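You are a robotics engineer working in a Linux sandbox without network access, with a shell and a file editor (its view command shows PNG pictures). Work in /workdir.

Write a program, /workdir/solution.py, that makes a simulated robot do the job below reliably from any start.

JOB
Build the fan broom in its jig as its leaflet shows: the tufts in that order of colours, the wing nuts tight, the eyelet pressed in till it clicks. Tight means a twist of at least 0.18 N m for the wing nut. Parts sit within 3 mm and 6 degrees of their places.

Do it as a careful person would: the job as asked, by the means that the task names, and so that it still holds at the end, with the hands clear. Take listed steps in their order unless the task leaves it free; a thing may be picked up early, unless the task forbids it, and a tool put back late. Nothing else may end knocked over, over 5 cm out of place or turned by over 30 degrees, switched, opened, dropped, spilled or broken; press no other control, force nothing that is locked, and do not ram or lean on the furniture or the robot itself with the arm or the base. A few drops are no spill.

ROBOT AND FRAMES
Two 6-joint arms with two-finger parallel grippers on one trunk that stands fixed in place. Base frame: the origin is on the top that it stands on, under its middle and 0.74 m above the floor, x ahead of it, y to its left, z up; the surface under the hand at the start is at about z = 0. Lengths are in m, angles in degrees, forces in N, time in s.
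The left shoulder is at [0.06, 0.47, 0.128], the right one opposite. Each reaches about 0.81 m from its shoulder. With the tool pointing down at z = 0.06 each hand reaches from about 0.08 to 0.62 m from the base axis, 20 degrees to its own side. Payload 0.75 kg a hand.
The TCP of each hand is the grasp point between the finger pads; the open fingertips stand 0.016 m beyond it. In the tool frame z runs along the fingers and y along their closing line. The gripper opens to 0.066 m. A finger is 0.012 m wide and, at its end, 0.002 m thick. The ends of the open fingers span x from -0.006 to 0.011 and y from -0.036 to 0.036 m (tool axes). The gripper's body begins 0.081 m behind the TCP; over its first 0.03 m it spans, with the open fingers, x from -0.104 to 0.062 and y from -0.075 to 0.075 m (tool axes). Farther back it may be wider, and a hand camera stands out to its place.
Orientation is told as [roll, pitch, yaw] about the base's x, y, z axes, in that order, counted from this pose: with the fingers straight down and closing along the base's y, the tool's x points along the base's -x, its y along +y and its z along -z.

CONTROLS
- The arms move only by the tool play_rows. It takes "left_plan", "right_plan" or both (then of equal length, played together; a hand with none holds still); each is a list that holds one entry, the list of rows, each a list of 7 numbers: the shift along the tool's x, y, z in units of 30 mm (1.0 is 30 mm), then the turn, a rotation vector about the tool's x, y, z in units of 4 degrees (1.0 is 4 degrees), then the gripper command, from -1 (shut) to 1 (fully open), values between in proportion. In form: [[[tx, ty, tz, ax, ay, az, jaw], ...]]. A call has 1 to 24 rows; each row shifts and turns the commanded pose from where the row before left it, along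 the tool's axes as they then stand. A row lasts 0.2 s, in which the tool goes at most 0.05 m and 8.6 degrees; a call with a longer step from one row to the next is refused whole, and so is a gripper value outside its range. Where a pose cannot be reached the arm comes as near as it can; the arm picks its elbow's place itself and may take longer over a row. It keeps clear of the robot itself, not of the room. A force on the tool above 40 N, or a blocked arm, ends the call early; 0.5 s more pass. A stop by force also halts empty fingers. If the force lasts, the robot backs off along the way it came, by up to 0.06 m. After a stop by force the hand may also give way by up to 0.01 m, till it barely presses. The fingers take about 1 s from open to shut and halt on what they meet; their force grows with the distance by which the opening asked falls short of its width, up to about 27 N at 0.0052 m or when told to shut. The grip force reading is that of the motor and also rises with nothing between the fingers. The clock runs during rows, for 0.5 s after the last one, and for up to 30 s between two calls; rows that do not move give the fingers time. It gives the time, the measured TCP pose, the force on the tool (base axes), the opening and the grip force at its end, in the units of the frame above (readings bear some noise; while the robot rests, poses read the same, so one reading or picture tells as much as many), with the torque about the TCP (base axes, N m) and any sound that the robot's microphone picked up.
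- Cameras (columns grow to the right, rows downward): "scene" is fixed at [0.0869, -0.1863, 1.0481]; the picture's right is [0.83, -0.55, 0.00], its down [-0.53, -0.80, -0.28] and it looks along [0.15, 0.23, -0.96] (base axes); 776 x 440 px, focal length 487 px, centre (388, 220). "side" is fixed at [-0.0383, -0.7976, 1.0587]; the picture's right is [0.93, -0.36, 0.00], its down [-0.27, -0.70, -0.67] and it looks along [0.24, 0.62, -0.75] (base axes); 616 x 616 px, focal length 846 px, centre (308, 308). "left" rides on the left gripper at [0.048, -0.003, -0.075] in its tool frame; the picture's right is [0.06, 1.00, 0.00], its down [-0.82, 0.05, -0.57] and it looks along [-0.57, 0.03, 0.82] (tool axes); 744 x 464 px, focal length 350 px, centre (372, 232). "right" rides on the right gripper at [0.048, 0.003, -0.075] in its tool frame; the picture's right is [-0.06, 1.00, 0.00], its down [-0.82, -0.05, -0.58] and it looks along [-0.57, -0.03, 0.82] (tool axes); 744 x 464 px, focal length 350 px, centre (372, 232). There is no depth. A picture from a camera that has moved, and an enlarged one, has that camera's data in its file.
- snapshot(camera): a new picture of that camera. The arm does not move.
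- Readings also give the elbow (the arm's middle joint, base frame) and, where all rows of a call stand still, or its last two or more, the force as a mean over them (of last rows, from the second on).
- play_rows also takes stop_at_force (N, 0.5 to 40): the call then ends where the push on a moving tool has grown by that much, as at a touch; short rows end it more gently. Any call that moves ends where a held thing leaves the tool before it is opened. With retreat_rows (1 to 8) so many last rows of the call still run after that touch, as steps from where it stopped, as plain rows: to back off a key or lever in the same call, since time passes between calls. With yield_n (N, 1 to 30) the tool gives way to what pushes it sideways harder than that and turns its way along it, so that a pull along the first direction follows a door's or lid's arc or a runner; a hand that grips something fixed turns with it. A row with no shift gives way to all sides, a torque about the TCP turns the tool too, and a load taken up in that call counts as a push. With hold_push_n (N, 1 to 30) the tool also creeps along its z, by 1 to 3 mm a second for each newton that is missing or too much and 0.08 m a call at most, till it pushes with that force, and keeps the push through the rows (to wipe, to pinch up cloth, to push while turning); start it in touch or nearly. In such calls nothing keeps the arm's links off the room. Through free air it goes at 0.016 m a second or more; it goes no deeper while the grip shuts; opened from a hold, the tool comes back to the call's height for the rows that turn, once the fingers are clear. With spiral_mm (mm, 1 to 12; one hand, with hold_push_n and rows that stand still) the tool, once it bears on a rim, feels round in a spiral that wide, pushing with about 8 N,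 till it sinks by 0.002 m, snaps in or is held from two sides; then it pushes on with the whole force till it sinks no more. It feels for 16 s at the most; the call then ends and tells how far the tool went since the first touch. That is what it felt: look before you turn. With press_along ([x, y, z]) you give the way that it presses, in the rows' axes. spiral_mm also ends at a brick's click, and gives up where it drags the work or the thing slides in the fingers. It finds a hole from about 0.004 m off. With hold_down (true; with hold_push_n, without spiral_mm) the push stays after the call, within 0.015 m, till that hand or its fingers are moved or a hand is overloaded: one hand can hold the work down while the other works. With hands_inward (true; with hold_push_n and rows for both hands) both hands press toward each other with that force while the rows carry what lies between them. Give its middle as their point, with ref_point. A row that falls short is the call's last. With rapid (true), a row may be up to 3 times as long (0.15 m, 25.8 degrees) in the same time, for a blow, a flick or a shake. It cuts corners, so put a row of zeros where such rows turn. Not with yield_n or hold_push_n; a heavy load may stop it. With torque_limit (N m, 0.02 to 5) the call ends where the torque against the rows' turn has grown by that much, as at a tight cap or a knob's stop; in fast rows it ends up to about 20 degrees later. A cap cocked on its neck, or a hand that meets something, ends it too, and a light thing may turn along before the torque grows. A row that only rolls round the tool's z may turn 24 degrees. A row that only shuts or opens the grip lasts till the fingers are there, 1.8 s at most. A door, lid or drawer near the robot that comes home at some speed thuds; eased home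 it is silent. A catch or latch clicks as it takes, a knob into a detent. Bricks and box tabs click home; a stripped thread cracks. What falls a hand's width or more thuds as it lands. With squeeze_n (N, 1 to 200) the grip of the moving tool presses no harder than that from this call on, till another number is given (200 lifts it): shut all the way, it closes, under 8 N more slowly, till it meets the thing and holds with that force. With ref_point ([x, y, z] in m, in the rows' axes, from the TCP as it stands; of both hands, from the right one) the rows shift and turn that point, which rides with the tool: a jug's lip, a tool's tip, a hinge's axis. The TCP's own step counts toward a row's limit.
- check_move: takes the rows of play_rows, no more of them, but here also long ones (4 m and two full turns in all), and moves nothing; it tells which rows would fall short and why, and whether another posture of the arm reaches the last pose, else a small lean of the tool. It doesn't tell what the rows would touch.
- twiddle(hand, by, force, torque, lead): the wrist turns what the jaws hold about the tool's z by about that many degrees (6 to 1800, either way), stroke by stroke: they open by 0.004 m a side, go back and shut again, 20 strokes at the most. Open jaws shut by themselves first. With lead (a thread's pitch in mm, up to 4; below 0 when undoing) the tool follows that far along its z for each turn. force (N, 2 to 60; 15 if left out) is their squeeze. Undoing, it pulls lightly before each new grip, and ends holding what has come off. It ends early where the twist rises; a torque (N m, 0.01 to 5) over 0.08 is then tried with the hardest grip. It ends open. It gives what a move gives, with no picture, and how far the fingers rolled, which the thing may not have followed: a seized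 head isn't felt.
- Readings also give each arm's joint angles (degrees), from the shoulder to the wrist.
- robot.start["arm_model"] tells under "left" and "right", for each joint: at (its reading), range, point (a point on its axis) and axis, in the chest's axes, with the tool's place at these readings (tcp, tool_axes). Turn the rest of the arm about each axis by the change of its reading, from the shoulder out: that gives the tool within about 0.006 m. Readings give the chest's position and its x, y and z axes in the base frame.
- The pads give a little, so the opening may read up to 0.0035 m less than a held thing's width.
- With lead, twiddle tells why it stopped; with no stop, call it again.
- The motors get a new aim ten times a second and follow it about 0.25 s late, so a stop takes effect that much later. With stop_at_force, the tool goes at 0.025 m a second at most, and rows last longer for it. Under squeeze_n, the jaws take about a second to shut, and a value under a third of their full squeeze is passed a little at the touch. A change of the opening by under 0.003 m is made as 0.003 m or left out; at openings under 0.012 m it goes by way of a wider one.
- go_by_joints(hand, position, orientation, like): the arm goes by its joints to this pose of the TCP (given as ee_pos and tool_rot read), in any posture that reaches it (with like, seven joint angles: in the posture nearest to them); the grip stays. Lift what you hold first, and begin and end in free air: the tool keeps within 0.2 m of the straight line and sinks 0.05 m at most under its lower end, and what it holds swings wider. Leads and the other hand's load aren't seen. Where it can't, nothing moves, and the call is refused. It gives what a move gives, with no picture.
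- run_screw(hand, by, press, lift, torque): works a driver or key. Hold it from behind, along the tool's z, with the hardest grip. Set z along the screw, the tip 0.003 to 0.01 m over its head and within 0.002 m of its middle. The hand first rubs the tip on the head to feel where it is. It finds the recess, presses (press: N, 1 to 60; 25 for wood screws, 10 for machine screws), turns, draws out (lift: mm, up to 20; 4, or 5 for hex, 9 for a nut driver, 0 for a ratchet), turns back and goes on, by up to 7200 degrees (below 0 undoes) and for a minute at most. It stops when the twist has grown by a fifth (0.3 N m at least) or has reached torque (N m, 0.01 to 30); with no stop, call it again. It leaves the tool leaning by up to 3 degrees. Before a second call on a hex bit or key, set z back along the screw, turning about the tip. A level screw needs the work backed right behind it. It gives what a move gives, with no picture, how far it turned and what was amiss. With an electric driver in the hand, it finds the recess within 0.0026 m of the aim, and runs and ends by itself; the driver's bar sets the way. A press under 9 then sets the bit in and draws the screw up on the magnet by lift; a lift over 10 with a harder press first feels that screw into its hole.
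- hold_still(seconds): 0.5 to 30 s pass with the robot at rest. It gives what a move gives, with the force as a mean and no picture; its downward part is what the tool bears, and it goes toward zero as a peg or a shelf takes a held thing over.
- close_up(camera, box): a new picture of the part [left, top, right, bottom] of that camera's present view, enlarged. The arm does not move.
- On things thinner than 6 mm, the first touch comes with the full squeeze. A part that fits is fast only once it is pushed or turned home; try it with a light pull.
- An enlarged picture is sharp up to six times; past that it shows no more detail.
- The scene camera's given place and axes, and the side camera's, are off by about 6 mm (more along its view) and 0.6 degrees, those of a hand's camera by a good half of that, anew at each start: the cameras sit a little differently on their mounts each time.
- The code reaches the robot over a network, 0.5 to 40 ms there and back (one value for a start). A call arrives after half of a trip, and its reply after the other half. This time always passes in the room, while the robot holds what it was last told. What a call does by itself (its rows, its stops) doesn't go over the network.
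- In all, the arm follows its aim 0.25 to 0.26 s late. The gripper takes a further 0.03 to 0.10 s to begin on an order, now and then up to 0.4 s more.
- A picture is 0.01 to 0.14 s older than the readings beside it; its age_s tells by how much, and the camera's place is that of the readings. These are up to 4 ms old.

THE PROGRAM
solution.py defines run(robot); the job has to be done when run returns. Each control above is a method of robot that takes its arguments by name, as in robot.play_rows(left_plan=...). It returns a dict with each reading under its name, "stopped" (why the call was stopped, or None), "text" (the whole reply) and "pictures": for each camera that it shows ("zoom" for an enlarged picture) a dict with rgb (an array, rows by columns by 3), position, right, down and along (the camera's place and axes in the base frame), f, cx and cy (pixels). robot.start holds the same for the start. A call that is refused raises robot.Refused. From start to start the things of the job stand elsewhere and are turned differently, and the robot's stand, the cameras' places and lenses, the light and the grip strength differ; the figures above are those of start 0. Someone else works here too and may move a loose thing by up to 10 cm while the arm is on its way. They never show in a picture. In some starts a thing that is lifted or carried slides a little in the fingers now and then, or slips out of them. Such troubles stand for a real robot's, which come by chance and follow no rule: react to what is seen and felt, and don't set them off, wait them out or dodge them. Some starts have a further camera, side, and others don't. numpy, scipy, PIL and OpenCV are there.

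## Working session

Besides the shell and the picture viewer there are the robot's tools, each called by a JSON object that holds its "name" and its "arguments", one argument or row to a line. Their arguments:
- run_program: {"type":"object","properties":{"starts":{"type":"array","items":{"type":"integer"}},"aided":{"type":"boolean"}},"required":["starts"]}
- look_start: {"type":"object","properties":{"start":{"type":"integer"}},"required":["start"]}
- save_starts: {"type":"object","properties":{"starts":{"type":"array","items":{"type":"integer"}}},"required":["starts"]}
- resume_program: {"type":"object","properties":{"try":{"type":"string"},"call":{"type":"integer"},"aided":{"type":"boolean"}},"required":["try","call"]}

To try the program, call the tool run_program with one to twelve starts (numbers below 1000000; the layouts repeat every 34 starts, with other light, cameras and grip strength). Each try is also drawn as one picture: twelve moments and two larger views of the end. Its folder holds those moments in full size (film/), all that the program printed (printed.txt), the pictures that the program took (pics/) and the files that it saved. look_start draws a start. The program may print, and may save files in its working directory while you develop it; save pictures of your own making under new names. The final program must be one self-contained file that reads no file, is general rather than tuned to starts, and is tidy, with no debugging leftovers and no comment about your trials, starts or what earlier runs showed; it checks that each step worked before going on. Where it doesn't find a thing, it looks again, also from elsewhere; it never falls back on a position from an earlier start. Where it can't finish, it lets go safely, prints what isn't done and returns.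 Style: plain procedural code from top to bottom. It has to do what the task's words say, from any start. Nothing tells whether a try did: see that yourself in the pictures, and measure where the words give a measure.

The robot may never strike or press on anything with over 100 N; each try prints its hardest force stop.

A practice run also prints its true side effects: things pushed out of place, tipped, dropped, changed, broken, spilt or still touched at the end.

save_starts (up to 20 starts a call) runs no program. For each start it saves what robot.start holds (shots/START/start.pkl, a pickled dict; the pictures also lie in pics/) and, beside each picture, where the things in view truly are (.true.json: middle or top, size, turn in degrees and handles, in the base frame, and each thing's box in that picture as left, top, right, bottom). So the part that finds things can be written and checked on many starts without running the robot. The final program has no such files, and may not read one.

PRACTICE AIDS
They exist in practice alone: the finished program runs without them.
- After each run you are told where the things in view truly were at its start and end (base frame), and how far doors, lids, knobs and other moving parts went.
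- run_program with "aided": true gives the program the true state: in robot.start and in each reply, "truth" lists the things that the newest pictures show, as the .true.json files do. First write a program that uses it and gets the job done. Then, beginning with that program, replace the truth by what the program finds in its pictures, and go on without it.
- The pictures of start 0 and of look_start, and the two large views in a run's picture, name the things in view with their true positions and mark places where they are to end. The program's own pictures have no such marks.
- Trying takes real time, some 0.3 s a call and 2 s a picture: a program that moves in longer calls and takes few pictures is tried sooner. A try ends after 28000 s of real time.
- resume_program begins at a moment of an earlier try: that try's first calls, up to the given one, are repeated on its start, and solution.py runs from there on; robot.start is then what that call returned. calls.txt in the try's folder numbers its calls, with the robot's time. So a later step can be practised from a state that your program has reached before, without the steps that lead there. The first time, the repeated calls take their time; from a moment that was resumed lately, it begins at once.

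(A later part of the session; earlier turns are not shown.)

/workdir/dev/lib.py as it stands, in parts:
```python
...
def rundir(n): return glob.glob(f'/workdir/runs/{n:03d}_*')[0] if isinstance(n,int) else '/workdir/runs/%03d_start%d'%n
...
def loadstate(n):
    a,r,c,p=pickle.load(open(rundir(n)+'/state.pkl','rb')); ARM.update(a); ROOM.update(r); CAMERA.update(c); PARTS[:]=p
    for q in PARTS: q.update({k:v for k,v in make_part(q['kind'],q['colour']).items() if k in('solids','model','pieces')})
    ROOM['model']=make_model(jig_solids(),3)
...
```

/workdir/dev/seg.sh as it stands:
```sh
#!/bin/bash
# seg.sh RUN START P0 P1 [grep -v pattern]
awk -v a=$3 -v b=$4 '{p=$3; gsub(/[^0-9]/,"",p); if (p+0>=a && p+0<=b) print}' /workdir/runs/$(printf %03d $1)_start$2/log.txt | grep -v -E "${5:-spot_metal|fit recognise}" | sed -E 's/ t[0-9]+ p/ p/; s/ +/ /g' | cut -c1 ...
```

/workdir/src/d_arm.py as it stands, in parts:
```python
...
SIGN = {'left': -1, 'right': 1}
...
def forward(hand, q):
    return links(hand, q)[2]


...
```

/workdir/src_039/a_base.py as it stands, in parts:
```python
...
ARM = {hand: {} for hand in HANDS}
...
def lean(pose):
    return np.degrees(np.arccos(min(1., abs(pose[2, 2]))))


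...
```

{"name": "run_program", "arguments": {
  "starts": [1,2,5,8,11,14,21,32],
  "aided": true
}}

```text
start 1: the program ran to its end; ended at 1477 s after 1622 calls; force stops 0; side effects: none; picture: runs/044_start1/film.png
truly, at the start (base frame, m): green bound tuft middle [0.145, -0.019, 0.007], turned 112.0 degrees; red bound tuft middle [0.442, 0.343, 0.007], turned -90.0 degrees; yellow bound tuft middle [0.048, 0.223, 0.007], turned 96.0 degrees; blue bound tuft middle [0.389, 0.374, 0.007], turned -90.0 degrees; yellow bound tuft middle [0.557, 0.451, 0.007], turned -139.0 degrees; red bound tuft middle [0.152, 0.232, 0.007], turned 120.0 degrees; green bound tuft middle [0.25, 0.317, 0.007], turned -90.0 degrees; clamp bar middle [0.331, -0.403, 0.005], turned -138.0 degrees; washer middle [0.46, -0.105, 0.013], turned -90.0 degrees; washer middle [0.46, -0.16, 0.013], turned -90.0 degrees; washer middle [0.461, -0.199, 0.013], turned -88.0 degrees; wing nut middle [0.17, -0.174, 0.007], turned -84.0 degrees; wing nut middle [0.345, -0.171, 0.007], turned -161.0 degrees; wing nut middle [0.034, -0.109, 0.007], turned -168.0 degrees; hanging eyelet middle [0.558, -0.198, 0.011], turned -141.0 degrees; broom stock middle [0.335, -0.025, 0.033], turned -90.0 degrees
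truly, at the end (base frame, m): green bound tuft middle [0.44, 0.107, 0.027], turned -124.0 degrees; red bound tuft middle [0.264, 0.124, 0.027], turned -66.0 degrees; yellow bound tuft middle [0.373, 0.135, 0.027], turned -101.0 degrees; blue bound tuft middle [0.337, 0.139, 0.027], turned -91.0 degrees; yellow bound tuft middle [0.3, 0.136, 0.027], turned -78.0 degrees; red bound tuft middle [0.407, 0.124, 0.027], turned -113.0 degrees; green bound tuft middle [0.232, 0.106, 0.027], turned -54.0 degrees; clamp bar middle [0.336, 0.049, 0.038], turned -91.0 degrees; washer middle [0.419, 0.036, 0.044], turned -92.0 degrees; washer middle [0.337, 0.045, 0.044], turned -89.0 degrees; washer middle [0.254, 0.039, 0.044], turned 173.0 degrees; wing nut middle [0.418, 0.036, 0.055], turned -86.0 degrees; wing nut middle [0.345, -0.171, 0.007], turned -161.0 degrees; wing nut middle [0.034, -0.109, 0.007], turned -168.0 degrees; hanging eyelet middle [0.558, -0.198, 0.011], turned -141.0 degrees; top flange middle [0.325, -0.64, 0.009], turned -90.0 degrees
capped

start 2: the program ran to its end; ended at 1616 s after 1447 calls; force stops 0; side effects: none; picture: runs/044_start2/film.png
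truly, at the start (base frame, m): green bound tuft middle [0.165, -0.012, 0.007], turned 71.0 degrees; red bound tuft middle [0.493, 0.324, 0.007], turned -90.0 degrees; yellow bound tuft middle [0.097, 0.236, 0.007], turned 90.0 degrees; blue bound tuft middle [0.433, 0.265, 0.007], turned -90.0 degrees; yellow bound tuft middle [0.625, 0.323, 0.007], turned 162.0 degrees; red bound tuft middle [0.246, 0.441, 0.007], turned -149.0 degrees; green bound tuft middle [0.302, 0.213, 0.007], turned -22.0 degrees; clamp bar middle [0.273, -0.304, 0.005], turned -78.0 degrees; washer middle [0.51, -0.155, 0.013], turned -90.0 degrees; washer middle [0.51, -0.21, 0.013], turned -90.0 degrees; washer middle [0.51, -0.265, 0.013], turned -90.0 degrees; wing nut middle [0.125, -0.24, 0.007], turned 68.0 degrees; wing nut middle [0.547, -0.071, 0.007], turned 90.0 degrees; wing nut middle [0.127, -0.144, 0.007], turned -175.0 degrees; hanging eyelet middle [0.435, -0.304, 0.011], turned 136.0 degrees; broom stock middle [0.385, -0.075, 0.033], turned -90.0 degrees
truly, at the end (base frame, m): green bound tuft middle [0.49, 0.059, 0.027], turned -125.0 degrees; red bound tuft middle [0.458, 0.074, 0.027], turned -114.0 degrees; yellow bound tuft middle [0.35, 0.085, 0.027], turned -79.0 degrees; blue bound tuft middle [0.385, 0.09, 0.027], turned -90.0 degrees; yellow bound tuft middle [0.423, 0.085, 0.027], turned -103.0 degrees; red bound tuft middle [0.314, 0.075, 0.027], turned -67.0 degrees; green bound tuft middle [0.281, 0.057, 0.027], turned -55.0 degrees; clamp bar middle [0.386, -0.002, 0.038], turned -90.0 degrees; washer middle [0.468, -0.013, 0.044], turned -113.0 degrees; washer middle [0.386, -0.006, 0.044], turned -9.0 degrees; washer middle [0.303, -0.013, 0.044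], turned -68.0 degrees; wing nut middle [0.468, -0.013, 0.055], turned 178.0 degrees; wing nut middle [0.385, -0.006, 0.055], turned -153.0 degrees; wing nut middle [0.303, -0.014, 0.055], turned -22.0 degrees; hanging eyelet middle [0.386, -0.174, 0.029], turned -91.0 degrees; top flange middle [0.375, -0.69, 0.009], turned -90.0 degrees
The broom is built.

start 5: the program ran to its end; ended at 276 s after 556 calls; force stops 0; side effects: none; picture: runs/044_start5/film.png
truly, at the start (base frame, m): green bound tuft middle [0.026, 0.164, 0.007], turned -56.0 degrees; red bound tuft middle [0.493, 0.324, 0.007], turned -90.0 degrees; yellow bound tuft middle [0.221, 0.356, 0.007], turned -106.0 degrees; blue bound tuft middle [0.44, 0.339, 0.007], turned -91.0 degrees; yellow bound tuft middle [0.566, 0.363, 0.007], turned -95.0 degrees; red bound tuft middle [0.181, 0.006, 0.007], turned 78.0 degrees; green bound tuft middle [0.344, 0.351, 0.007], turned -97.0 degrees; clamp bar middle [0.253, -0.266, 0.005], turned -5.0 degrees; washer middle [0.51, -0.155, 0.013], turned -90.0 degrees; washer middle [0.51, -0.21, 0.013], turned -90.0 degrees; washer middle [0.512, -0.253, 0.013], turned -93.0 degrees; wing nut middle [0.369, -0.273, 0.007], turned 65.0 degrees; wing nut middle [0.141, -0.198, 0.007], turned 88.0 degrees; wing nut middle [0.566, -0.297, 0.007], turned 50.0 degrees; hanging eyelet middle [0.497, -0.331, 0.011], turned 0.0 degrees; broom stock middle [0.385, -0.075, 0.033], turned -90.0 degrees
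truly, at the end (base frame, m): green bound tuft middle [0.026, 0.164, 0.007], turned -56.0 degrees; red bound tuft middle [0.315, 0.073, 0.027], turned -67.0 degrees; yellow bound tuft middle [0.425, 0.083, 0.027], turned -103.0 degrees; blue bound tuft middle [0.387, 0.087, 0.027], turned -90.0 degrees; yellow bound tuft middle [0.35, 0.084, 0.027], turned -78.0 degrees; red bound tuft middle [0.295, 0.021, 0.032], turned -1.0 degrees; green bound tuft middle [0.344, 0.351, 0.007], turned -97.0 degrees; clamp bar middle [0.253, -0.266, 0.005], turned -5.0 degrees; washer middle [0.51, -0.155, 0.013], turned -90.0 degrees; washer middle [0.51, -0.21, 0.013], turned -90.0 degrees; washer middle [0.512, -0.253, 0.013], turned -93.0 degrees; wing nut middle [0.369, -0.273, 0.007], turned 65.0 degrees; wing nut middle [0.141, -0.198, 0.007], turned 88.0 degrees; wing nut middle [0.566, -0.297, 0.007], turned 50.0 degrees; hanging eyelet middle [0.497, -0.331, 0.011], turned 0.0 degrees; broom stock middle [0.385, -0.075, 0.033], turned -91.0 degrees
capped

start 8: the program ran to its end; ended at 1467 s after 1603 calls; force stops 1, the hardest at 46 N; side effects: none; picture: runs/044_start8/film.png
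truly, at the start (base frame, m): green bound tuft middle [0.135, 0.081, 0.007], turned 62.0 degrees; red bound tuft middle [0.443, 0.274, 0.007], turned -90.0 degrees; yellow bound tuft middle [0.15, 0.321, 0.007], turned 90.0 degrees; blue bound tuft middle [0.361, 0.325, 0.007], turned -74.0 degrees; yellow bound tuft middle [0.566, 0.254, 0.007], turned -94.0 degrees; red bound tuft middle [0.413, 0.14, 0.007], turned -5.0 degrees; green bound tuft middle [0.259, 0.251, 0.007], turned -106.0 degrees; clamp bar middle [0.288, -0.45, 0.005], turned -50.0 degrees; washer middle [0.46, -0.205, 0.013], turned -90.0 degrees; washer middle [0.46, -0.26, 0.013], turned -90.0 degrees; washer middle [0.463, -0.309, 0.013], turned -89.0 degrees; wing nut middle [0.061, -0.111, 0.007], turned 177.0 degrees; wing nut middle [0.189, -0.095, 0.007], turned -177.0 degrees; wing nut middle [0.194, -0.227, 0.007], turned -87.0 degrees; hanging eyelet middle [0.139, -0.126, 0.011], turned 72.0 degrees; broom stock middle [0.335, -0.125, 0.033], turned -90.0 degrees
truly, at the end (base frame, m): green bound tuft middle [0.23, 0.003, 0.027], turned -53.0 degrees; red bound tuft middle [0.409, 0.023, 0.027], turned -115.0 degrees; yellow bound tuft middle [0.372, 0.035, 0.027], turned -102.0 degrees; blue bound tuft middle [0.333, 0.039, 0.027], turned -88.0 degrees; yellow bound tuft middle [0.297, 0.034, 0.027], turned -77.0 degrees; red bound tuft middle [0.262, 0.022, 0.027], turned -65.0 degrees; green bound tuft middle [0.44, 0.007, 0.027], turned -125.0 degrees; clamp bar middle [0.336, -0.054, 0.038], turned -90.0 degrees; washer middle [0.253, -0.063, 0.044], turned -134.0 degrees; washer middle [0.335, -0.056, 0.044], turned -64.0 degrees; washer middle [0.418, -0.063, 0.044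], turned -16.0 degrees; wing nut middle [0.335, -0.057, 0.055], turned -167.0 degrees; wing nut middle [0.253, -0.064, 0.055], turned 82.0 degrees; wing nut middle [0.418, -0.064, 0.055], turned -178.0 degrees; hanging eyelet middle [0.335, -0.225, 0.029], turned 110.0 degrees; top flange middle [0.325, -0.74, 0.009], turned -90.0 degrees
The broom is built.

start 11: the program ran to its end; ended at 1326 s after 1167 calls; force stops 1, the hardest at 43 N; side effects: none; picture: runs/044_start11/film.png
truly, at the start (base frame, m): green bound tuft middle [0.284, 0.243, 0.007], turned -90.0 degrees; red bound tuft middle [0.392, 0.189, 0.007], turned 132.0 degrees; yellow bound tuft middle [0.171, 0.286, 0.007], turned -92.0 degrees; blue bound tuft middle [0.057, 0.175, 0.007], turned 54.0 degrees; yellow bound tuft middle [0.578, 0.338, 0.007], turned 6.0 degrees; red bound tuft middle [0.226, 0.267, 0.007], turned -89.0 degrees; green bound tuft middle [0.187, -0.144, 0.007], turned 93.0 degrees; clamp bar middle [0.271, -0.377, 0.005], turned 177.0 degrees; washer middle [0.46, -0.205, 0.013], turned -90.0 degrees; washer middle [0.463, -0.249, 0.013], turned -93.0 degrees; washer middle [0.462, -0.3, 0.013], turned -94.0 degrees; wing nut middle [0.209, 0.089, 0.007], turned 138.0 degrees; wing nut middle [0.366, -0.279, 0.007], turned 173.0 degrees; wing nut middle [0.12, -0.267, 0.007], turned -101.0 degrees; hanging eyelet middle [0.401, -0.428, 0.011], turned -120.0 degrees; broom stock middle [0.335, -0.125, 0.033], turned -90.0 degrees
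truly, at the end (base frame, m): green bound tuft middle [0.232, 0.005, 0.027], turned -55.0 degrees; red bound tuft middle [0.265, 0.023, 0.027], turned -67.0 degrees; yellow bound tuft middle [0.375, 0.035, 0.027], turned -104.0 degrees; blue bound tuft middle [0.337, 0.04, 0.027], turned -91.0 degrees; yellow bound tuft middle [0.299, 0.035, 0.027], turned -79.0 degrees; red bound tuft middle [0.41, 0.024, 0.027], turned -115.0 degrees; green bound tuft middle [0.44, 0.006, 0.027], turned -124.0 degrees; clamp bar middle [0.335, -0.054, 0.038], turned -90.0 degrees; washer middle [0.253, -0.063, 0.044], turned -19.0 degrees; washer middle [0.418, -0.064, 0.044], turned -1.0 degrees; washer middle [0.335, -0.056, 0.044], turned 112.0 degrees; wing nut middle [0.336, -0.057, 0.055], turned 161.0 degrees; wing nut middle [0.418, -0.065, 0.055], turned 162.0 degrees; wing nut middle [0.253, -0.064, 0.055], turned 76.0 degrees; hanging eyelet middle [0.335, -0.225, 0.029], turned -155.0 degrees; top flange middle [0.325, -0.74, 0.009], turned -90.0 degrees
The broom is built.

start 14: the program ran to its end; ended at 991 s after 1140 calls; force stops 0; side effects: br stock was pushed out of place; picture: runs/044_start14/film.png
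truly, at the start (base frame, m): green bound tuft middle [0.281, 0.324, 0.007], turned -90.0 degrees; red bound tuft middle [0.418, 0.304, 0.007], turned -76.0 degrees; yellow bound tuft middle [0.023, 0.142, 0.007], turned -61.0 degrees; blue bound tuft middle [0.62, 0.399, 0.007], turned -84.0 degrees; yellow bound tuft middle [0.376, 0.171, 0.007], turned -178.0 degrees; red bound tuft middle [0.148, 0.318, 0.007], turned -100.0 degrees; green bound tuft middle [0.34, 0.305, 0.007], turned -89.0 degrees; clamp bar middle [0.067, -0.153, 0.005], turned -63.0 degrees; washer middle [0.46, -0.155, 0.013], turned -90.0 degrees; washer middle [0.462, -0.194, 0.013], turned -87.0 degrees; washer middle [0.461, -0.249, 0.013], turned -84.0 degrees; wing nut middle [0.341, -0.227, 0.007], turned 136.0 degrees; wing nut middle [0.15, 0.029, 0.007], turned -130.0 degrees; wing nut middle [0.293, -0.466, 0.007], turned 92.0 degrees; hanging eyelet middle [0.534, -0.295, 0.011], turned -178.0 degrees; top flange middle [0.325, -0.69, 0.009], turned -90.0 degrees
truly, at the end (base frame, m): green bound tuft middle [0.263, -0.05, 0.023], turned -147.0 degrees; red bound tuft middle [0.242, -0.02, 0.024], turned -136.0 degrees; yellow bound tuft middle [0.211, 0.002, 0.024], turned -124.0 degrees; blue bound tuft middle [0.178, 0.02, 0.025], turned -112.0 degrees; yellow bound tuft middle [0.142, 0.029, 0.024], turned -100.0 degrees; red bound tuft middle [0.106, 0.034, 0.024], turned -88.0 degrees; green bound tuft middle [0.071, 0.03, 0.023], turned -78.0 degrees; clamp bar middle [0.143, -0.066, 0.033], turned -112.0 degrees; washer middle [0.065, -0.059, 0.038], turned -160.0 degrees; washer middle [0.216, -0.107, 0.038], turned -29.0 degrees; washer middle [0.143, -0.071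, 0.038], turned 1.0 degrees; wing nut middle [0.216, -0.108, 0.049], turned -22.0 degrees; wing nut middle [0.149, 0.028, 0.007], turned -126.0 degrees; wing nut middle [0.293, -0.466, 0.007], turned 92.0 degrees; hanging eyelet middle [0.534, -0.295, 0.011], turned -178.0 degrees; broom stock middle [0.117, -0.132, 0.025], turned -112.0 degrees
capped

start 21: the program ran to its end; ended at 1380 s after 1307 calls; force stops 0; side effects: none; picture: runs/044_start21/film.png
truly, at the start (base frame, m): green bound tuft middle [0.387, 0.137, 0.007], turned 178.0 degrees; red bound tuft middle [0.474, 0.281, 0.007], turned -90.0 degrees; yellow bound tuft middle [0.17, 0.279, 0.007], turned -69.0 degrees; blue bound tuft middle [0.153, 0.017, 0.007], turned -75.0 degrees; yellow bound tuft middle [0.562, 0.259, 0.007], turned -85.0 degrees; red bound tuft middle [0.296, 0.259, 0.007], turned -87.0 degrees; green bound tuft middle [0.382, 0.298, 0.007], turned -86.0 degrees; clamp bar middle [0.302, -0.417, 0.005], turned 128.0 degrees; washer middle [0.51, -0.205, 0.013], turned -90.0 degrees; washer middle [0.51, -0.26, 0.013], turned -90.0 degrees; washer middle [0.51, -0.315, 0.013], turned -90.0 degrees; wing nut middle [0.468, -0.325, 0.007], turned 72.0 degrees; wing nut middle [0.544, -0.109, 0.007], turned 10.0 degrees; wing nut middle [0.229, -0.268, 0.007], turned -35.0 degrees; hanging eyelet middle [0.241, -0.117, 0.011], turned 97.0 degrees; broom stock middle [0.385, -0.125, 0.033], turned -90.0 degrees
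truly, at the end (base frame, m): green bound tuft middle [0.494, 0.011, 0.027], turned -125.0 degrees; red bound tuft middle [0.462, 0.024, 0.027], turned -116.0 degrees; yellow bound tuft middle [0.427, 0.036, 0.027], turned -105.0 degrees; blue bound tuft middle [0.387, 0.041, 0.027], turned -91.0 degrees; yellow bound tuft middle [0.349, 0.037, 0.027], turned -77.0 degrees; red bound tuft middle [0.314, 0.024, 0.027], turned -67.0 degrees; green bound tuft middle [0.282, 0.006, 0.027], turned -55.0 degrees; clamp bar middle [0.386, -0.051, 0.039], turned -91.0 degrees; washer middle [0.469, -0.063, 0.044], turned 52.0 degrees; washer middle [0.387, -0.055, 0.044], turned -138.0 degrees; washer middle [0.304, -0.061, 0.045], turned -54.0 degrees; wing nut middle [0.469, -0.064, 0.055], turned -180.0 degrees; wing nut middle [0.544, -0.109, 0.007], turned 10.0 degrees; wing nut middle [0.229, -0.268, 0.007], turned -35.0 degrees; hanging eyelet middle [0.241, -0.117, 0.011], turned 97.0 degrees
capped

start 32: the program ran to its end; ended at 1021 s after 1127 calls; force stops 0; side effects: br nut2 is still touched; picture: runs/044_start32/film.png
truly, at the start (base frame, m): green bound tuft middle [0.227, 0.383, 0.007], turned -93.0 degrees; red bound tuft middle [0.458, 0.398, 0.007], turned -87.0 degrees; yellow bound tuft middle [0.11, -0.145, 0.007], turned 99.0 degrees; blue bound tuft middle [0.43, 0.193, 0.007], turned -113.0 degrees; yellow bound tuft middle [0.24, 0.125, 0.007], turned 6.0 degrees; red bound tuft middle [0.121, 0.325, 0.007], turned -119.0 degrees; green bound tuft middle [0.301, 0.32, 0.007], turned -99.0 degrees; clamp bar middle [0.38, -0.499, 0.005], turned -40.0 degrees; washer middle [0.46, -0.205, 0.013], turned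 -90.0 degrees; washer middle [0.46, -0.26, 0.013], turned -90.0 degrees; washer middle [0.46, -0.315, 0.013], turned -90.0 degrees; wing nut middle [0.38, -0.272, 0.007], turned 85.0 degrees; wing nut middle [0.174, 0.051, 0.007], turned 16.0 degrees; wing nut middle [0.154, -0.284, 0.007], turned 165.0 degrees; hanging eyelet middle [0.185, -0.176, 0.011], turned -64.0 degrees; broom stock middle [0.335, -0.125, 0.033], turned -90.0 degrees
truly, at the end (base frame, m): green bound tuft middle [0.439, 0.006, 0.027], turned -125.0 degrees; red bound tuft middle [0.406, 0.023, 0.027], turned -113.0 degrees; yellow bound tuft middle [0.372, 0.036, 0.027], turned -102.0 degrees; blue bound tuft middle [0.334, 0.039, 0.027], turned -90.0 degrees; yellow bound tuft middle [0.296, 0.035, 0.027], turned -78.0 degrees; red bound tuft middle [0.261, 0.023, 0.027], turned -66.0 degrees; green bound tuft middle [0.228, 0.002, 0.027], turned -52.0 degrees; clamp bar middle [0.334, -0.055, 0.038], turned -90.0 degrees; washer middle [0.251, -0.065, 0.044], turned -56.0 degrees; washer middle [0.334, -0.058, 0.044], turned -31.0 degrees; wing nut middle [0.174, 0.051, 0.007], turned 16.0 degrees; wing nut middle [0.334, -0.057, 0.061], turned 34.0 degrees; hanging eyelet middle [0.185, -0.176, 0.011], turned -64.0 degrees; broom stock middle [0.335, -0.125, 0.033], turned -90.0 degrees; leaflet middle [0.619, -0.045, 0.133], turned -90.0 degrees
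capped
```

```bash
cd /workdir; python3 dev/sum.py 44
```

```text
== 1 S BL@24{blue tuft was not where it had been seen}S BL@26+ YL@35+ YL@44- YL@53+ RL@62{left arm did not get there: stopped in row}S RL@66+ RL@75+ GL@84+ GL@93+ cR@104+ wR@118+ wR@132+ wR@146+ nr(17)@160 nL@165+T nr(26)@181{nut was not where it had been seen}S nl(22)@184{nut was not where it had been seen}S nwl(29)@217{nut was not where it had been seen}S{no plan ([202, 165, 10], 127, 0)}{nut lies where no hand can take it}S{no plan ([417, 201, 7], 61, 90)}{nut lies where no hand can take it}S nl(36)@303{nut was not where it had been seen}S{no plan ([307, 214, 7], 8, 90)}{nut lies where no hand can take it}{capped} real 2277 s
== 2 S BL@22+ YL@31+ YL@40+ RL@49+ RL@58- RL@67+ GL@76+ GL@85{green tuft was gone when hand came dow}S GL@88~+ cR@101+ wR@117+ wR@133+ wR@149+ nr(19)@165? nr(18)@166 nR@171+T nr(54)@191 nr(17)@196 nR@201+T nl(16)@221 nR@226+T eR@246+<snap>P real 2346 s
== 5 S BL@26+ YL@35+ YL@44+ RL@53+ RL@62<thud>{left arm did not get there: stopped in row}S{no plan ([354, -4, 7], 85, 0)}{red tuft lies where no hand can take it}S{no plan ([352, 1, 7], 85, 0)}{red tuft lies where no hand can take it}S{no plan ([357, 38, 7], 95, 0)}{red tuft lies where no hand can take it}S{no plan ([357, -12, 7], 80, 0)}{red tuft lies where no hand can take it}{capped} real 406 s
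== 8 S BL@22+ YL@31+ YL@40+ RL@49+ RL@58+ GL@67+ GL@76- GR@85- GR@94+ cR@107+ wR@121+ wR@135~x+ wR@154+ nr(16)@168 nR@173+T nr(23)@191 nR@196+t!T nwr(20)@218 nR@223+T eR@241+[ the force on the tool pa]<snap>P real 2033 s
== 11 S nwl(20)@28 BL@33+ YL@42+ YL@51+ RL@60+ RL@69+ GL@78+ GR@87+ cR@100+ wR@114+ wR@128+ wR@142+ nr(20)@156 nR@161+T nR@179+T nr(16)@197 nR@202+T eR@220+[ the force on the tool pa]<snap>P real 1874 s
== 14 S Yl@23 BL@28+ YL@37+ YL@46+ RL@55~+ RL@64+ GL@73+ GL@82+ cR@95+ wR@109+ wR@123+ wR@137+ nwr(23)@151{fingers missed nut} nwr(24)@153? nwr(26)@154{fingers missed nut} nwr(27)@156? nwr(53)@157 nR@162+{nut was not seen on its stud}S nR@181xx{a pose is out of reach}{right arm did not get there: stopped in ro}{capped} real 1563 s
== 21 S Gl@22 BL@27+ YL@36+ YL@45+ RL@54+ RL@63+ GL@72+ GR@81+ cR@94+ wR@108+ wR@122+ wR@136ux~~x{washer sits askew in fingers} wR@150? wR@151+ nr(18)@165 nR@170+T{MOVED}s!{green tuft was not found}s!{green tuft was not found}s!{green tuft was not found}s!{green tuft was not found}{capped} real 1678 s
== 32 S BL@26+ YL@35+ YR@44+ RL@53+ RL@62+ GL@71+ GL@80+ cR@93+ wR@107+ wR@121+ wR@135+ nwr(21)@149~ nR@154+T nr(17)@172? nr(16)@173 nR@178{fingers missed nut} nR@180xxxxxxxx{nut would not go in} nR@223{fingers missed nut} nR@225{fingers missed nut} nR@227{nut slipped out of fingers}{capped} real 1560 s
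```

```bash
cd /workdir; dev/seg.sh 44 14 161 190 'sink|recognise|roll' | head -60
```

```text
[899 p161] held ['put_down'] [-0. 0.1 -0.1] 0.91/1 [('err', [-3, -2, -2], 'tilt 20/20')]
[905 p162] find_again ([531, -465, 10], 23, 0)
[905 p162] plan ===== nut ([531, -465, 10], 23, 0) right seat w14/28 lean 10,10 cost 2
[907 p163] find_again ([530, -467, 10], 23, 0)
[912 p164] fit pick nut 0.90 188 [ 0. 0. -1.7 -0.2 0.2 0.3]
[920 p165] held ['pick'] [-0.1 0.4 -0.1] 0.89/1 [('err', [-3, -3, -2], 'tilt 0/0')]
[920 p165] pick True width 13.0 cpu 2.0
[923 p166] held ['look_past'] [ 0. -0.1 0. ] 0.87/1 [('err', [-3, -2, 0], 'tilt 0/0')]
[924 p167] look_at_seat ['0.93', '0.93', '0.92'] [-0.3 -1.4 0.2] [-0.1 0.7 0.3 -0.5 -0.5 -0.5]
[925 p168] find_mark [0.1 0.2]
[928 p168] lower [-0.4 0.8 -2.2] [-0.2 1.4 -0.1]
[929 p169] held ['try_seat'] [ 0. -0. 0.] 0.90/1 [('err', [-4, -2, 0], 'tilt 2/2')]
[937 p169] lower [0.3 0.3 1. ] [ 0. 0.9 -0.1]
[938 p170] held ['try_seat'] [-0. 0.1 -1. ] 0.90/1 [('err', [-3, -2, 0], 'tilt 0/0')]
[938 p170] try_seat True (-0.2, 0)
[942 p171] look_at_seat ['0.92', '0.92', '0.92'] [ 0.8 0.1 -0.1] [-0.3 0.4 0.4 -0.8 -0.6 -0.5]
[943 p172] fit find_in_seat nut 0.89 191 [-0.2 -0.1 0.3 0.1 0. 0.1]
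[943 p172] check_seat True [-0.8 0.1 0.3 0.1 -0.1 0.1] [([418, -15, 61], 45.0, 0, [0.051, 0.071])]
[946 p173] look_at_seat ['0.98', '0.97', '0.97'] [ 0.1 -1. -0.1] [-0.3 0.1 0.3 -0.8 -0.5 -0.5]
[947 p174] look_at_nut foot 51.8 yaw 45 [([418, -15, 61], 45.0, 0, [0.051, 0.071])]
[1025 p174] feels_tight False
[1042 p174] feels_tight False
[1068 p174] feels_tight True
[1074 p175] look_at_seat ['0.76', '0.80', '0.79'] [-0.7 2.5 -0.6] [-0.2 -2. -0.4 -0.4 -1. -0.5]
[1075 p176] look_at_nut TROUBLE the nut was not seen on its stud
[1075 p176] tighten TROUBLE the nut was not seen on its stud
[1080 p179] scan right missing ['nut'] cpu 7.8
[1084 p181] scan left missing [] cpu 6.4
[1084 p181] search True [('nut', ([416, -16, 53], 170, 0))] cpu 14.5
[1084 p181] plan ===== nut ([416, -16, 53], 170, 0) right seat w14/28 lean 10,10 cost 5
[1088 p182] find_again ([416, -17, 53], 170, 0) cpu 5.7
[1092 p183] fit pick nut 0.88 214 [-0.1 -0.1 3.1 0.3 -0.1 -0.1]
[1101 p184] held ['pick'] [-0.2 0.2 4.5] 0.83/1 [('err', [-3, -2, 1], 'tilt 4/4')]
[1101 p184] pick True width 13.0 cpu 6.0
[1104 p185] held ['look_past'] [-0. 0.6 3.6] 0.47/126 [('err', [-3, -1, 1], 'tilt 4/4')]
[1105 p186] look_at_seat ['0.37', '0.37', '0.35'] [0. 0. 0.] [-0.2 -2. -0.4 -0.4 -1. -0.5]
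[1106 p187] find_mark [0. 0.]
[1111 p187] lower [ 0. 3.8 -3.8] [ 0.5 -0.7 -0.7]
[1112 p188] held ['try_seat'] [-0.1 0.3 0.9] 0.81/1 [('err', [-3, -2, 0], 'tilt 2/3')]
[1115 p188] lower [0.4 3.9 5.7] [ 2. 0.9 -6.7]
[1116 p189] held ['try_seat'] [ 0. -0.2 -1.1] 0.84/1 [('err', [-3, -1, 1], 'tilt 3/3')]
[1117 p189] try_seat False (-0.2, 0) cpu 5.7
[1120 p190] held ['look_past'] [-0.1 0.7 3.5] 0.87/1 [('err', [-3, -2, 0], 'tilt 3/3')]
```

```bash
cd /workdir; dev/seg.sh 44 14 174 175 'sink|recognise' | cut -c1-120; cd dev; python3 show.py 44 14 172 173 174 175 181 182
```

```text
[947 p174] look_at_nut foot 51.8 yaw 45 [([418, -15, 61], 45.0, 0, [0.051, 0.071])]
[953 p174] roll 100 {'torque_limit': 0.1} at 109.5 w 21.9 [5.2, 6.2, -2.2]
[958 p174] roll 200 {'torque_limit': 0.1} at 109.8 w 21.9 [-4.8, -6.2, -5.0]
[963 p174] roll 200 {'torque_limit': 0.1} at 109.1 w 22.1 [-4.1, -4.1, -0.9]
[968 p174] roll 200 {'torque_limit': 0.1} at 109.1 w 22.1 [-4.2, -4.2, 1.5]
[973 p174] roll 200 {'torque_limit': 0.1} at 109.2 w 21.9 [4.7, 4.9, 1.7]
[978 p174] roll 200 {'torque_limit': 0.1} at 109.5 w 22.1 [4.7, 3.7, 1.3]
[983 p174] roll 200 {'torque_limit': 0.1} at 109.5 w 21.9 [5.1, 5.3, 0.7]
[988 p174] roll 200 {'torque_limit': 0.1} at 109.8 w 21.9 [-4.7, -5.9, -2.1]
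[993 p174] roll 199 {'torque_limit': 0.1} at 109.0 w 22.1 [-0.5, -0.2, 1.5]
[998 p174] roll 201 {'torque_limit': 0.1} at 109.7 w 21.9 [6.0, 5.5, 0.7]
[1003 p174] roll 200 {'torque_limit': 0.1} at 110.0 w 22.1 [-2.2, -3.1, -3.5]
[1008 p174] roll 200 {'torque_limit': 0.1} at 109.6 w 22.1 [2.1, 1.2, 0.7]
[1013 p174] roll 200 {'torque_limit': 0.1} at 109.5 w 21.9 [-2.8, -4.1, 0.0]
[1018 p174] STOP stopped in row 22 (right hand): the torque grew by the amount asked; the commanded pose is now the meas
[1019 p174] roll 200 {'torque_limit': 0.1} at 89.4 w 21.6 [-9.0, -9.5, -1.7]
[1025 p174] roll 50 {'torque_limit': 0.27} at 126.8 w 21.6 [-7.5, -9.7, -1.2]
[1025 p174] feels_tight False
[1036 p174] STOP stopped in row 6 (right hand): the torque grew by the amount asked; the commanded pose is now the measu
[1037 p174] roll 242 {'torque_limit': 0.1} at -92.2 w 21.6 [-0.2, -0.2, 0.4]
[1042 p174] roll 50 {'torque_limit': 0.27} at -55.3 w 23.5 [5.5, 10.6, 0.0]
[1042 p174] feels_tight False
[1050 p174] roll 185 {'torque_limit': 0.1} at 108.4 w 23.2 [-3.9, -4.0, -5.7]
[1055 p174] STOP stopped in row 4 (right hand): the torque grew by the amount asked; the commanded pose is now the measu
[1056 p174] roll 199 {'torque_limit': 0.1} at -69.3 w 22.1 [-10.1, -13.2, -3.3]
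[1061 p174] STOP stopped in row 10 (right hand): the torque grew by the amount asked; the commanded pose is now the meas
[1062 p174] STOP stopped (right hand): the held thing left the tool; the commanded pose is now the measured one ['resync
[1062 p174] roll 50 {'torque_limit': 0.27} at -67.0 w 19.2 [-3.6, -5.6, -2.0]
[1067 p174] STOP stopped in row 11 (right hand): the torque grew by the amount asked; the commanded pose is now the meas
[1068 p174] roll 50 {'torque_limit': 0.27} at -61.3 w 23.0 [6.4, 6.2, 2.4]
[1068 p174] feels_tight True
[1074 p175] look_at_seat ['0.76', '0.80', '0.79'] [-0.7 2.5 -0.6] [-0.2 -2. -0.4 -0.4 -1. -0.5]
```

View /workdir/viz/show.png

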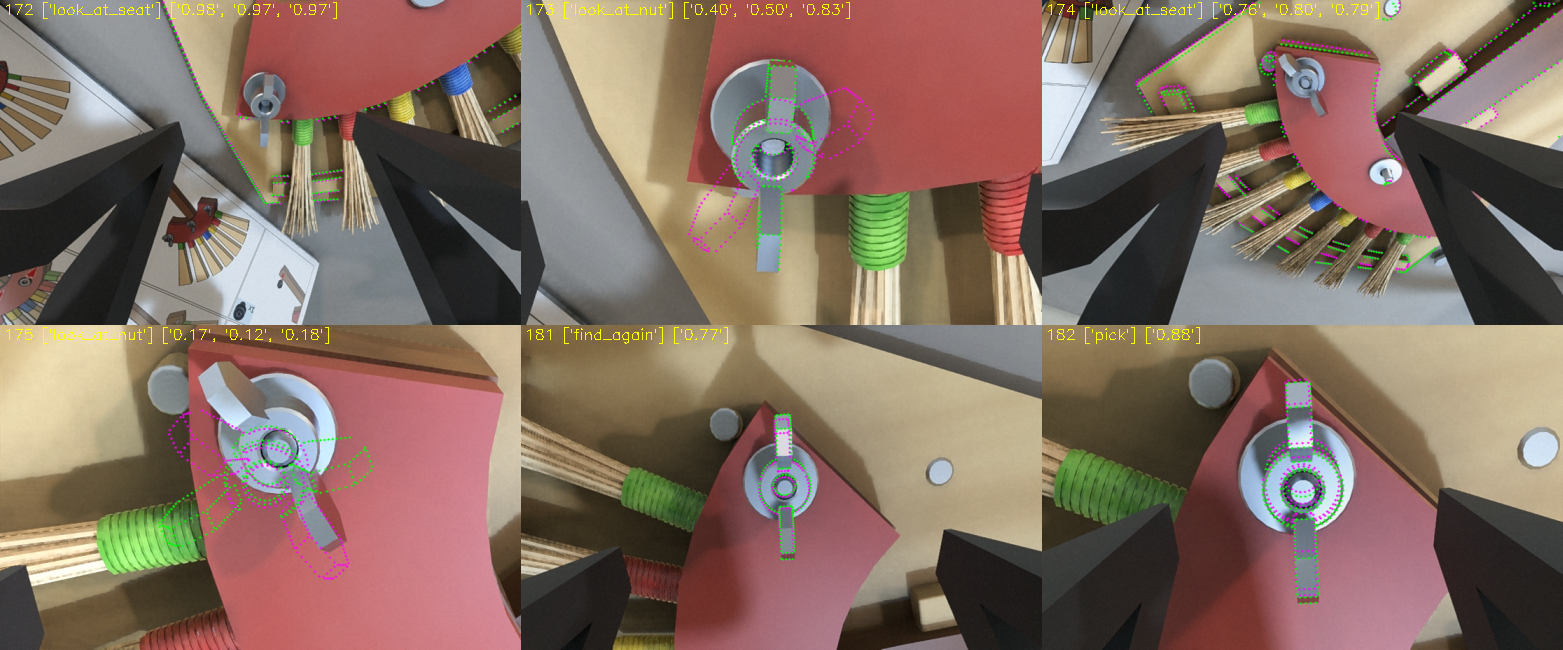

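```bash
cd /workdir; dev/py <<'EOF'
for st in (1,2,8,11,14,21,32):
    run=(44,st); loadstate(run); C=pickle.load(open(rundir(run)+'/calls.pkl','rb')); s=''; n=0
    for i,c in enumerate(C):
        if 'tighten' not in c[6]:
            if s: print(st,s); s=''; n=0
            continue
        if c[0]=='play_rows' and 'roll' in c[6][:3]:
            h=c[3][0]; q=c[2][h][0]; a=SIGN[h]*q[5]; b=SIGN[h]*C[i-1][2][h][0][5]; T=forward(h,q+ARM[h]['offsets'])
            if not s: s='%s lean %.0f:'%(h[0],lean(T))
            if a<b: continue
            n+=1
            if c[4] or 'feels_tight' in c[6] or s[-1]!=':':
                s+=' %s%d:%.0f>%.0f%s(%.2f,F%.0f)'%('f' if 'feels_tight' in c[6] else 's',n,b,a,'!' if c[4] else '',np.dot(c[5][h][3:],T[:3,2]),norm(c[5][h][:2]))
EOF
```

```text
1 l lean 1: s13:-90>48!(-0.02,F10) f14:37>80!(-0.04,F2) f15:68>82!(-0.03,F17)
2 r lean 12: s20:-90>79!(0.01,F11) f21:68>97!(-0.05,F3) f22:85>102!(-0.09,F2)
2 r lean 2: s13:-90>12!(0.02,F0) f14:0>48(-0.26,F9) s15:-149>-131!(0.02,F10) f16:-142>-115!(0.00,F8) f17:-127>-104!(-0.04,F7) f18:-115>-102!(-0.09,F6)
2 r lean 0: s13:-90>106!(-0.02,F9) f14:94>133!(-0.13,F4) f15:121>134!(-0.10,F8)
8 r lean 0: s13:-90>75!(0.02,F7) f14:63>99!(-0.09,F5) f15:87>100!(-0.01,F6)
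8 r lean 0: s25:-94>69!(0.08,F5) f26:57>97!(-0.08,F6) f27:85>100!(0.02,F4)
8 r lean 0: s13:-90>13!(-0.03,F1) f14:1>36!(-0.06,F0) f15:24>37!(-0.02,F1)
11 r lean 0: s13:-90>99!(0.02,F5) f14:87>116!(-0.11,F6) f15:104>118!(-0.03,F3)
11 r lean 0: s13:-90>108!(-0.03,F4) f14:96>126!(-0.07,F5) f15:113>127!(0.01,F4)
11 r lean 0: s13:-90>7!(0.01,F3) f14:-4>38!(-0.02,F1) f15:26>38!(-0.02,F1)
14 r lean 4: s14:-90>89!(0.03,F13) f15:77>127(-0.00,F12) s16:-132>-92!(0.04,F3) f17:-104>-55(-0.23,F12) s18:-75>108(-0.26,F6) s19:-89>-69!(0.00,F13) f20:-81>-66!(-0.13,F15) f21:-78>-61!(-0.10,F6)
21 r lean 4: s13:-90>67!(-0.03,F2) f14:55>86!(-0.06,F6) f15:75>89!(-0.16,F6)
32 r lean 0: s13:-90>75!(-0.05,F7) f14:66>76!(-0.07,F5) f15:66>106!(-0.06,F1) f16:94>111!(-0.11,F6)
```

```bash
cd /workdir; W=130 dev/seg.sh 44 1 181 218 'sink|roll|bring|pick TROUBLE' | head -50; cd dev; python3 show.py 44 1 181 183 184 216 217 218
```

```text
[1346 p181] check_tufts [-2.2, -1.7, -1.7, -2.2, -1.2, -2.2, 0.3] 
[1396 p181] plan ===== nut ([346, -172, 7], -161, 90) right rest [150. -56.] w36/42 lean 35,45 cost 26 cpu 4.2
[1399 p182] recognise nut 0.85 [ 346. -172. 7.] cpu 3.5
[1399 p182] find_again TROUBLE the nut was not where it had been seen
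[1402 p184] recognise nut 1.63 [ 345. -173. 9.] cpu 3.3
[1402 p184] scan right missing [] cpu 3.5
[1402 p184] search True [('nut', ([348, -172, 7], -162, 90))] cpu 3.9
[1451 p184] plan ===== nut ([348, -172, 7], -162, 90) left rest [ 70. 104.] w36/50 lean 35,45 cost 22 cpu 4.5
[1454 p185] find_again TROUBLE the nut was not where it had been seen
[1458 p187] recognise nut 1.62 [ 345. -175. 9.] cpu 3.2
[1462 p191] scan right missing ['nut'] cpu 14.9
[1465 p193] recognise nut 1.73 [ 347. -173. 9.] cpu 3.1
[1466 p194] recognise nut 0.66 [ 407. -235. 9.] cpu 3.2
[1469 p197] recognise nut 0.66 [ 451. -247. 9.] cpu 3.3
[1469 p197] scan right missing ['nut'] cpu 16.4
[1472 p199] recognise nut 1.67 [ 349. -173. 9.] cpu 3.3
[1478 p205] scan right missing ['nut'] cpu 25.1
[1482 p208] recognise nut 1.71 [ 347. -177. 9.] cpu 2.6
[1483 p209] recognise nut 0.84 [ -67. -471. 9.]
[1484 p210] recognise nut 0.96 [635. 319. 9.]
[1484 p210] recognise nut 0.75 [ 499. -135. 9.]
[1484 p210] recognise nut 0.93 [343. 635. 9.]
[1485 p211] recognise nut 0.99 [29. 41. 9.]
[1486 p212] recognise nut 1.25 [217. 179. 9.] cpu 2.9
[1486 p212] recognise nut 1.13 [423. 205. 9.] cpu 2.6
[1487 p213] recognise nut 0.86 [ -57. -591. 9.]
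[1487 p213] recognise nut 1.07 [469. 189. 9.]
[1487 p213] recognise nut 1.15 [371. 217. 9.] cpu 2.6
[1488 p214] recognise nut 1.12 [269. 211. 9.] cpu 2.9
[1488 p214] recognise nut 0.77 [389. 643. 9.]
[1488 p214] recognise nut 1.27 [329. 219. 9.] cpu 2.7
[1488 p214] recognise nut 1.18 [299. 223. 9.] cpu 2.7
[1489 p215] recognise nut 0.77 [-25. 677. 9.]
[1489 p215] recognise nut 1.02 [ 403. -237. 9.] cpu 2.6
[1489 p215] recognise nut 1.07 [183. 177. 9.]
[1489 p215] recognise nut 1.04 [ 403. -199. 9.] cpu 2.6
[1489 p215] recognise nut 0.84 [77. 9. 9.]
[1490 p216] recognise nut 0.84 [109. 369. 9.]
[1490 p216] recognise nut 1.20 [185. 145. 9.] cpu 2.7
[1490 p216] recognise nut 0.79 [165. 425. 9.]
[1490 p216] recognise nut 0.85 [177. 83. 9.] cpu 2.5
[1490 p216] recognise nut 0.88 [ 151. -417. 9.]
[1490 p216] recognise nut 0.61 [ 27. 371. 9.]
[1490 p216] recognise nut 0.96 [ 451. -247. 9.] cpu 2.7
[1490 p216] recognise nut 1.05 [475. -79. 9.] cpu 2.7
[1490 p216] recognise nut 1.03 [449. -79. 9.] cpu 2.5
[1491 p217] recognise nut 0.81 [ 621. -151. 9.]
[1491 p217] recognise nut 0.63 [195. 59. 9.] cpu 2.5
[1491 p217] recognise nut 0.92 [ -87. -591. 9.]
[1491 p217] scan scene missing [] cpu 76.0
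```

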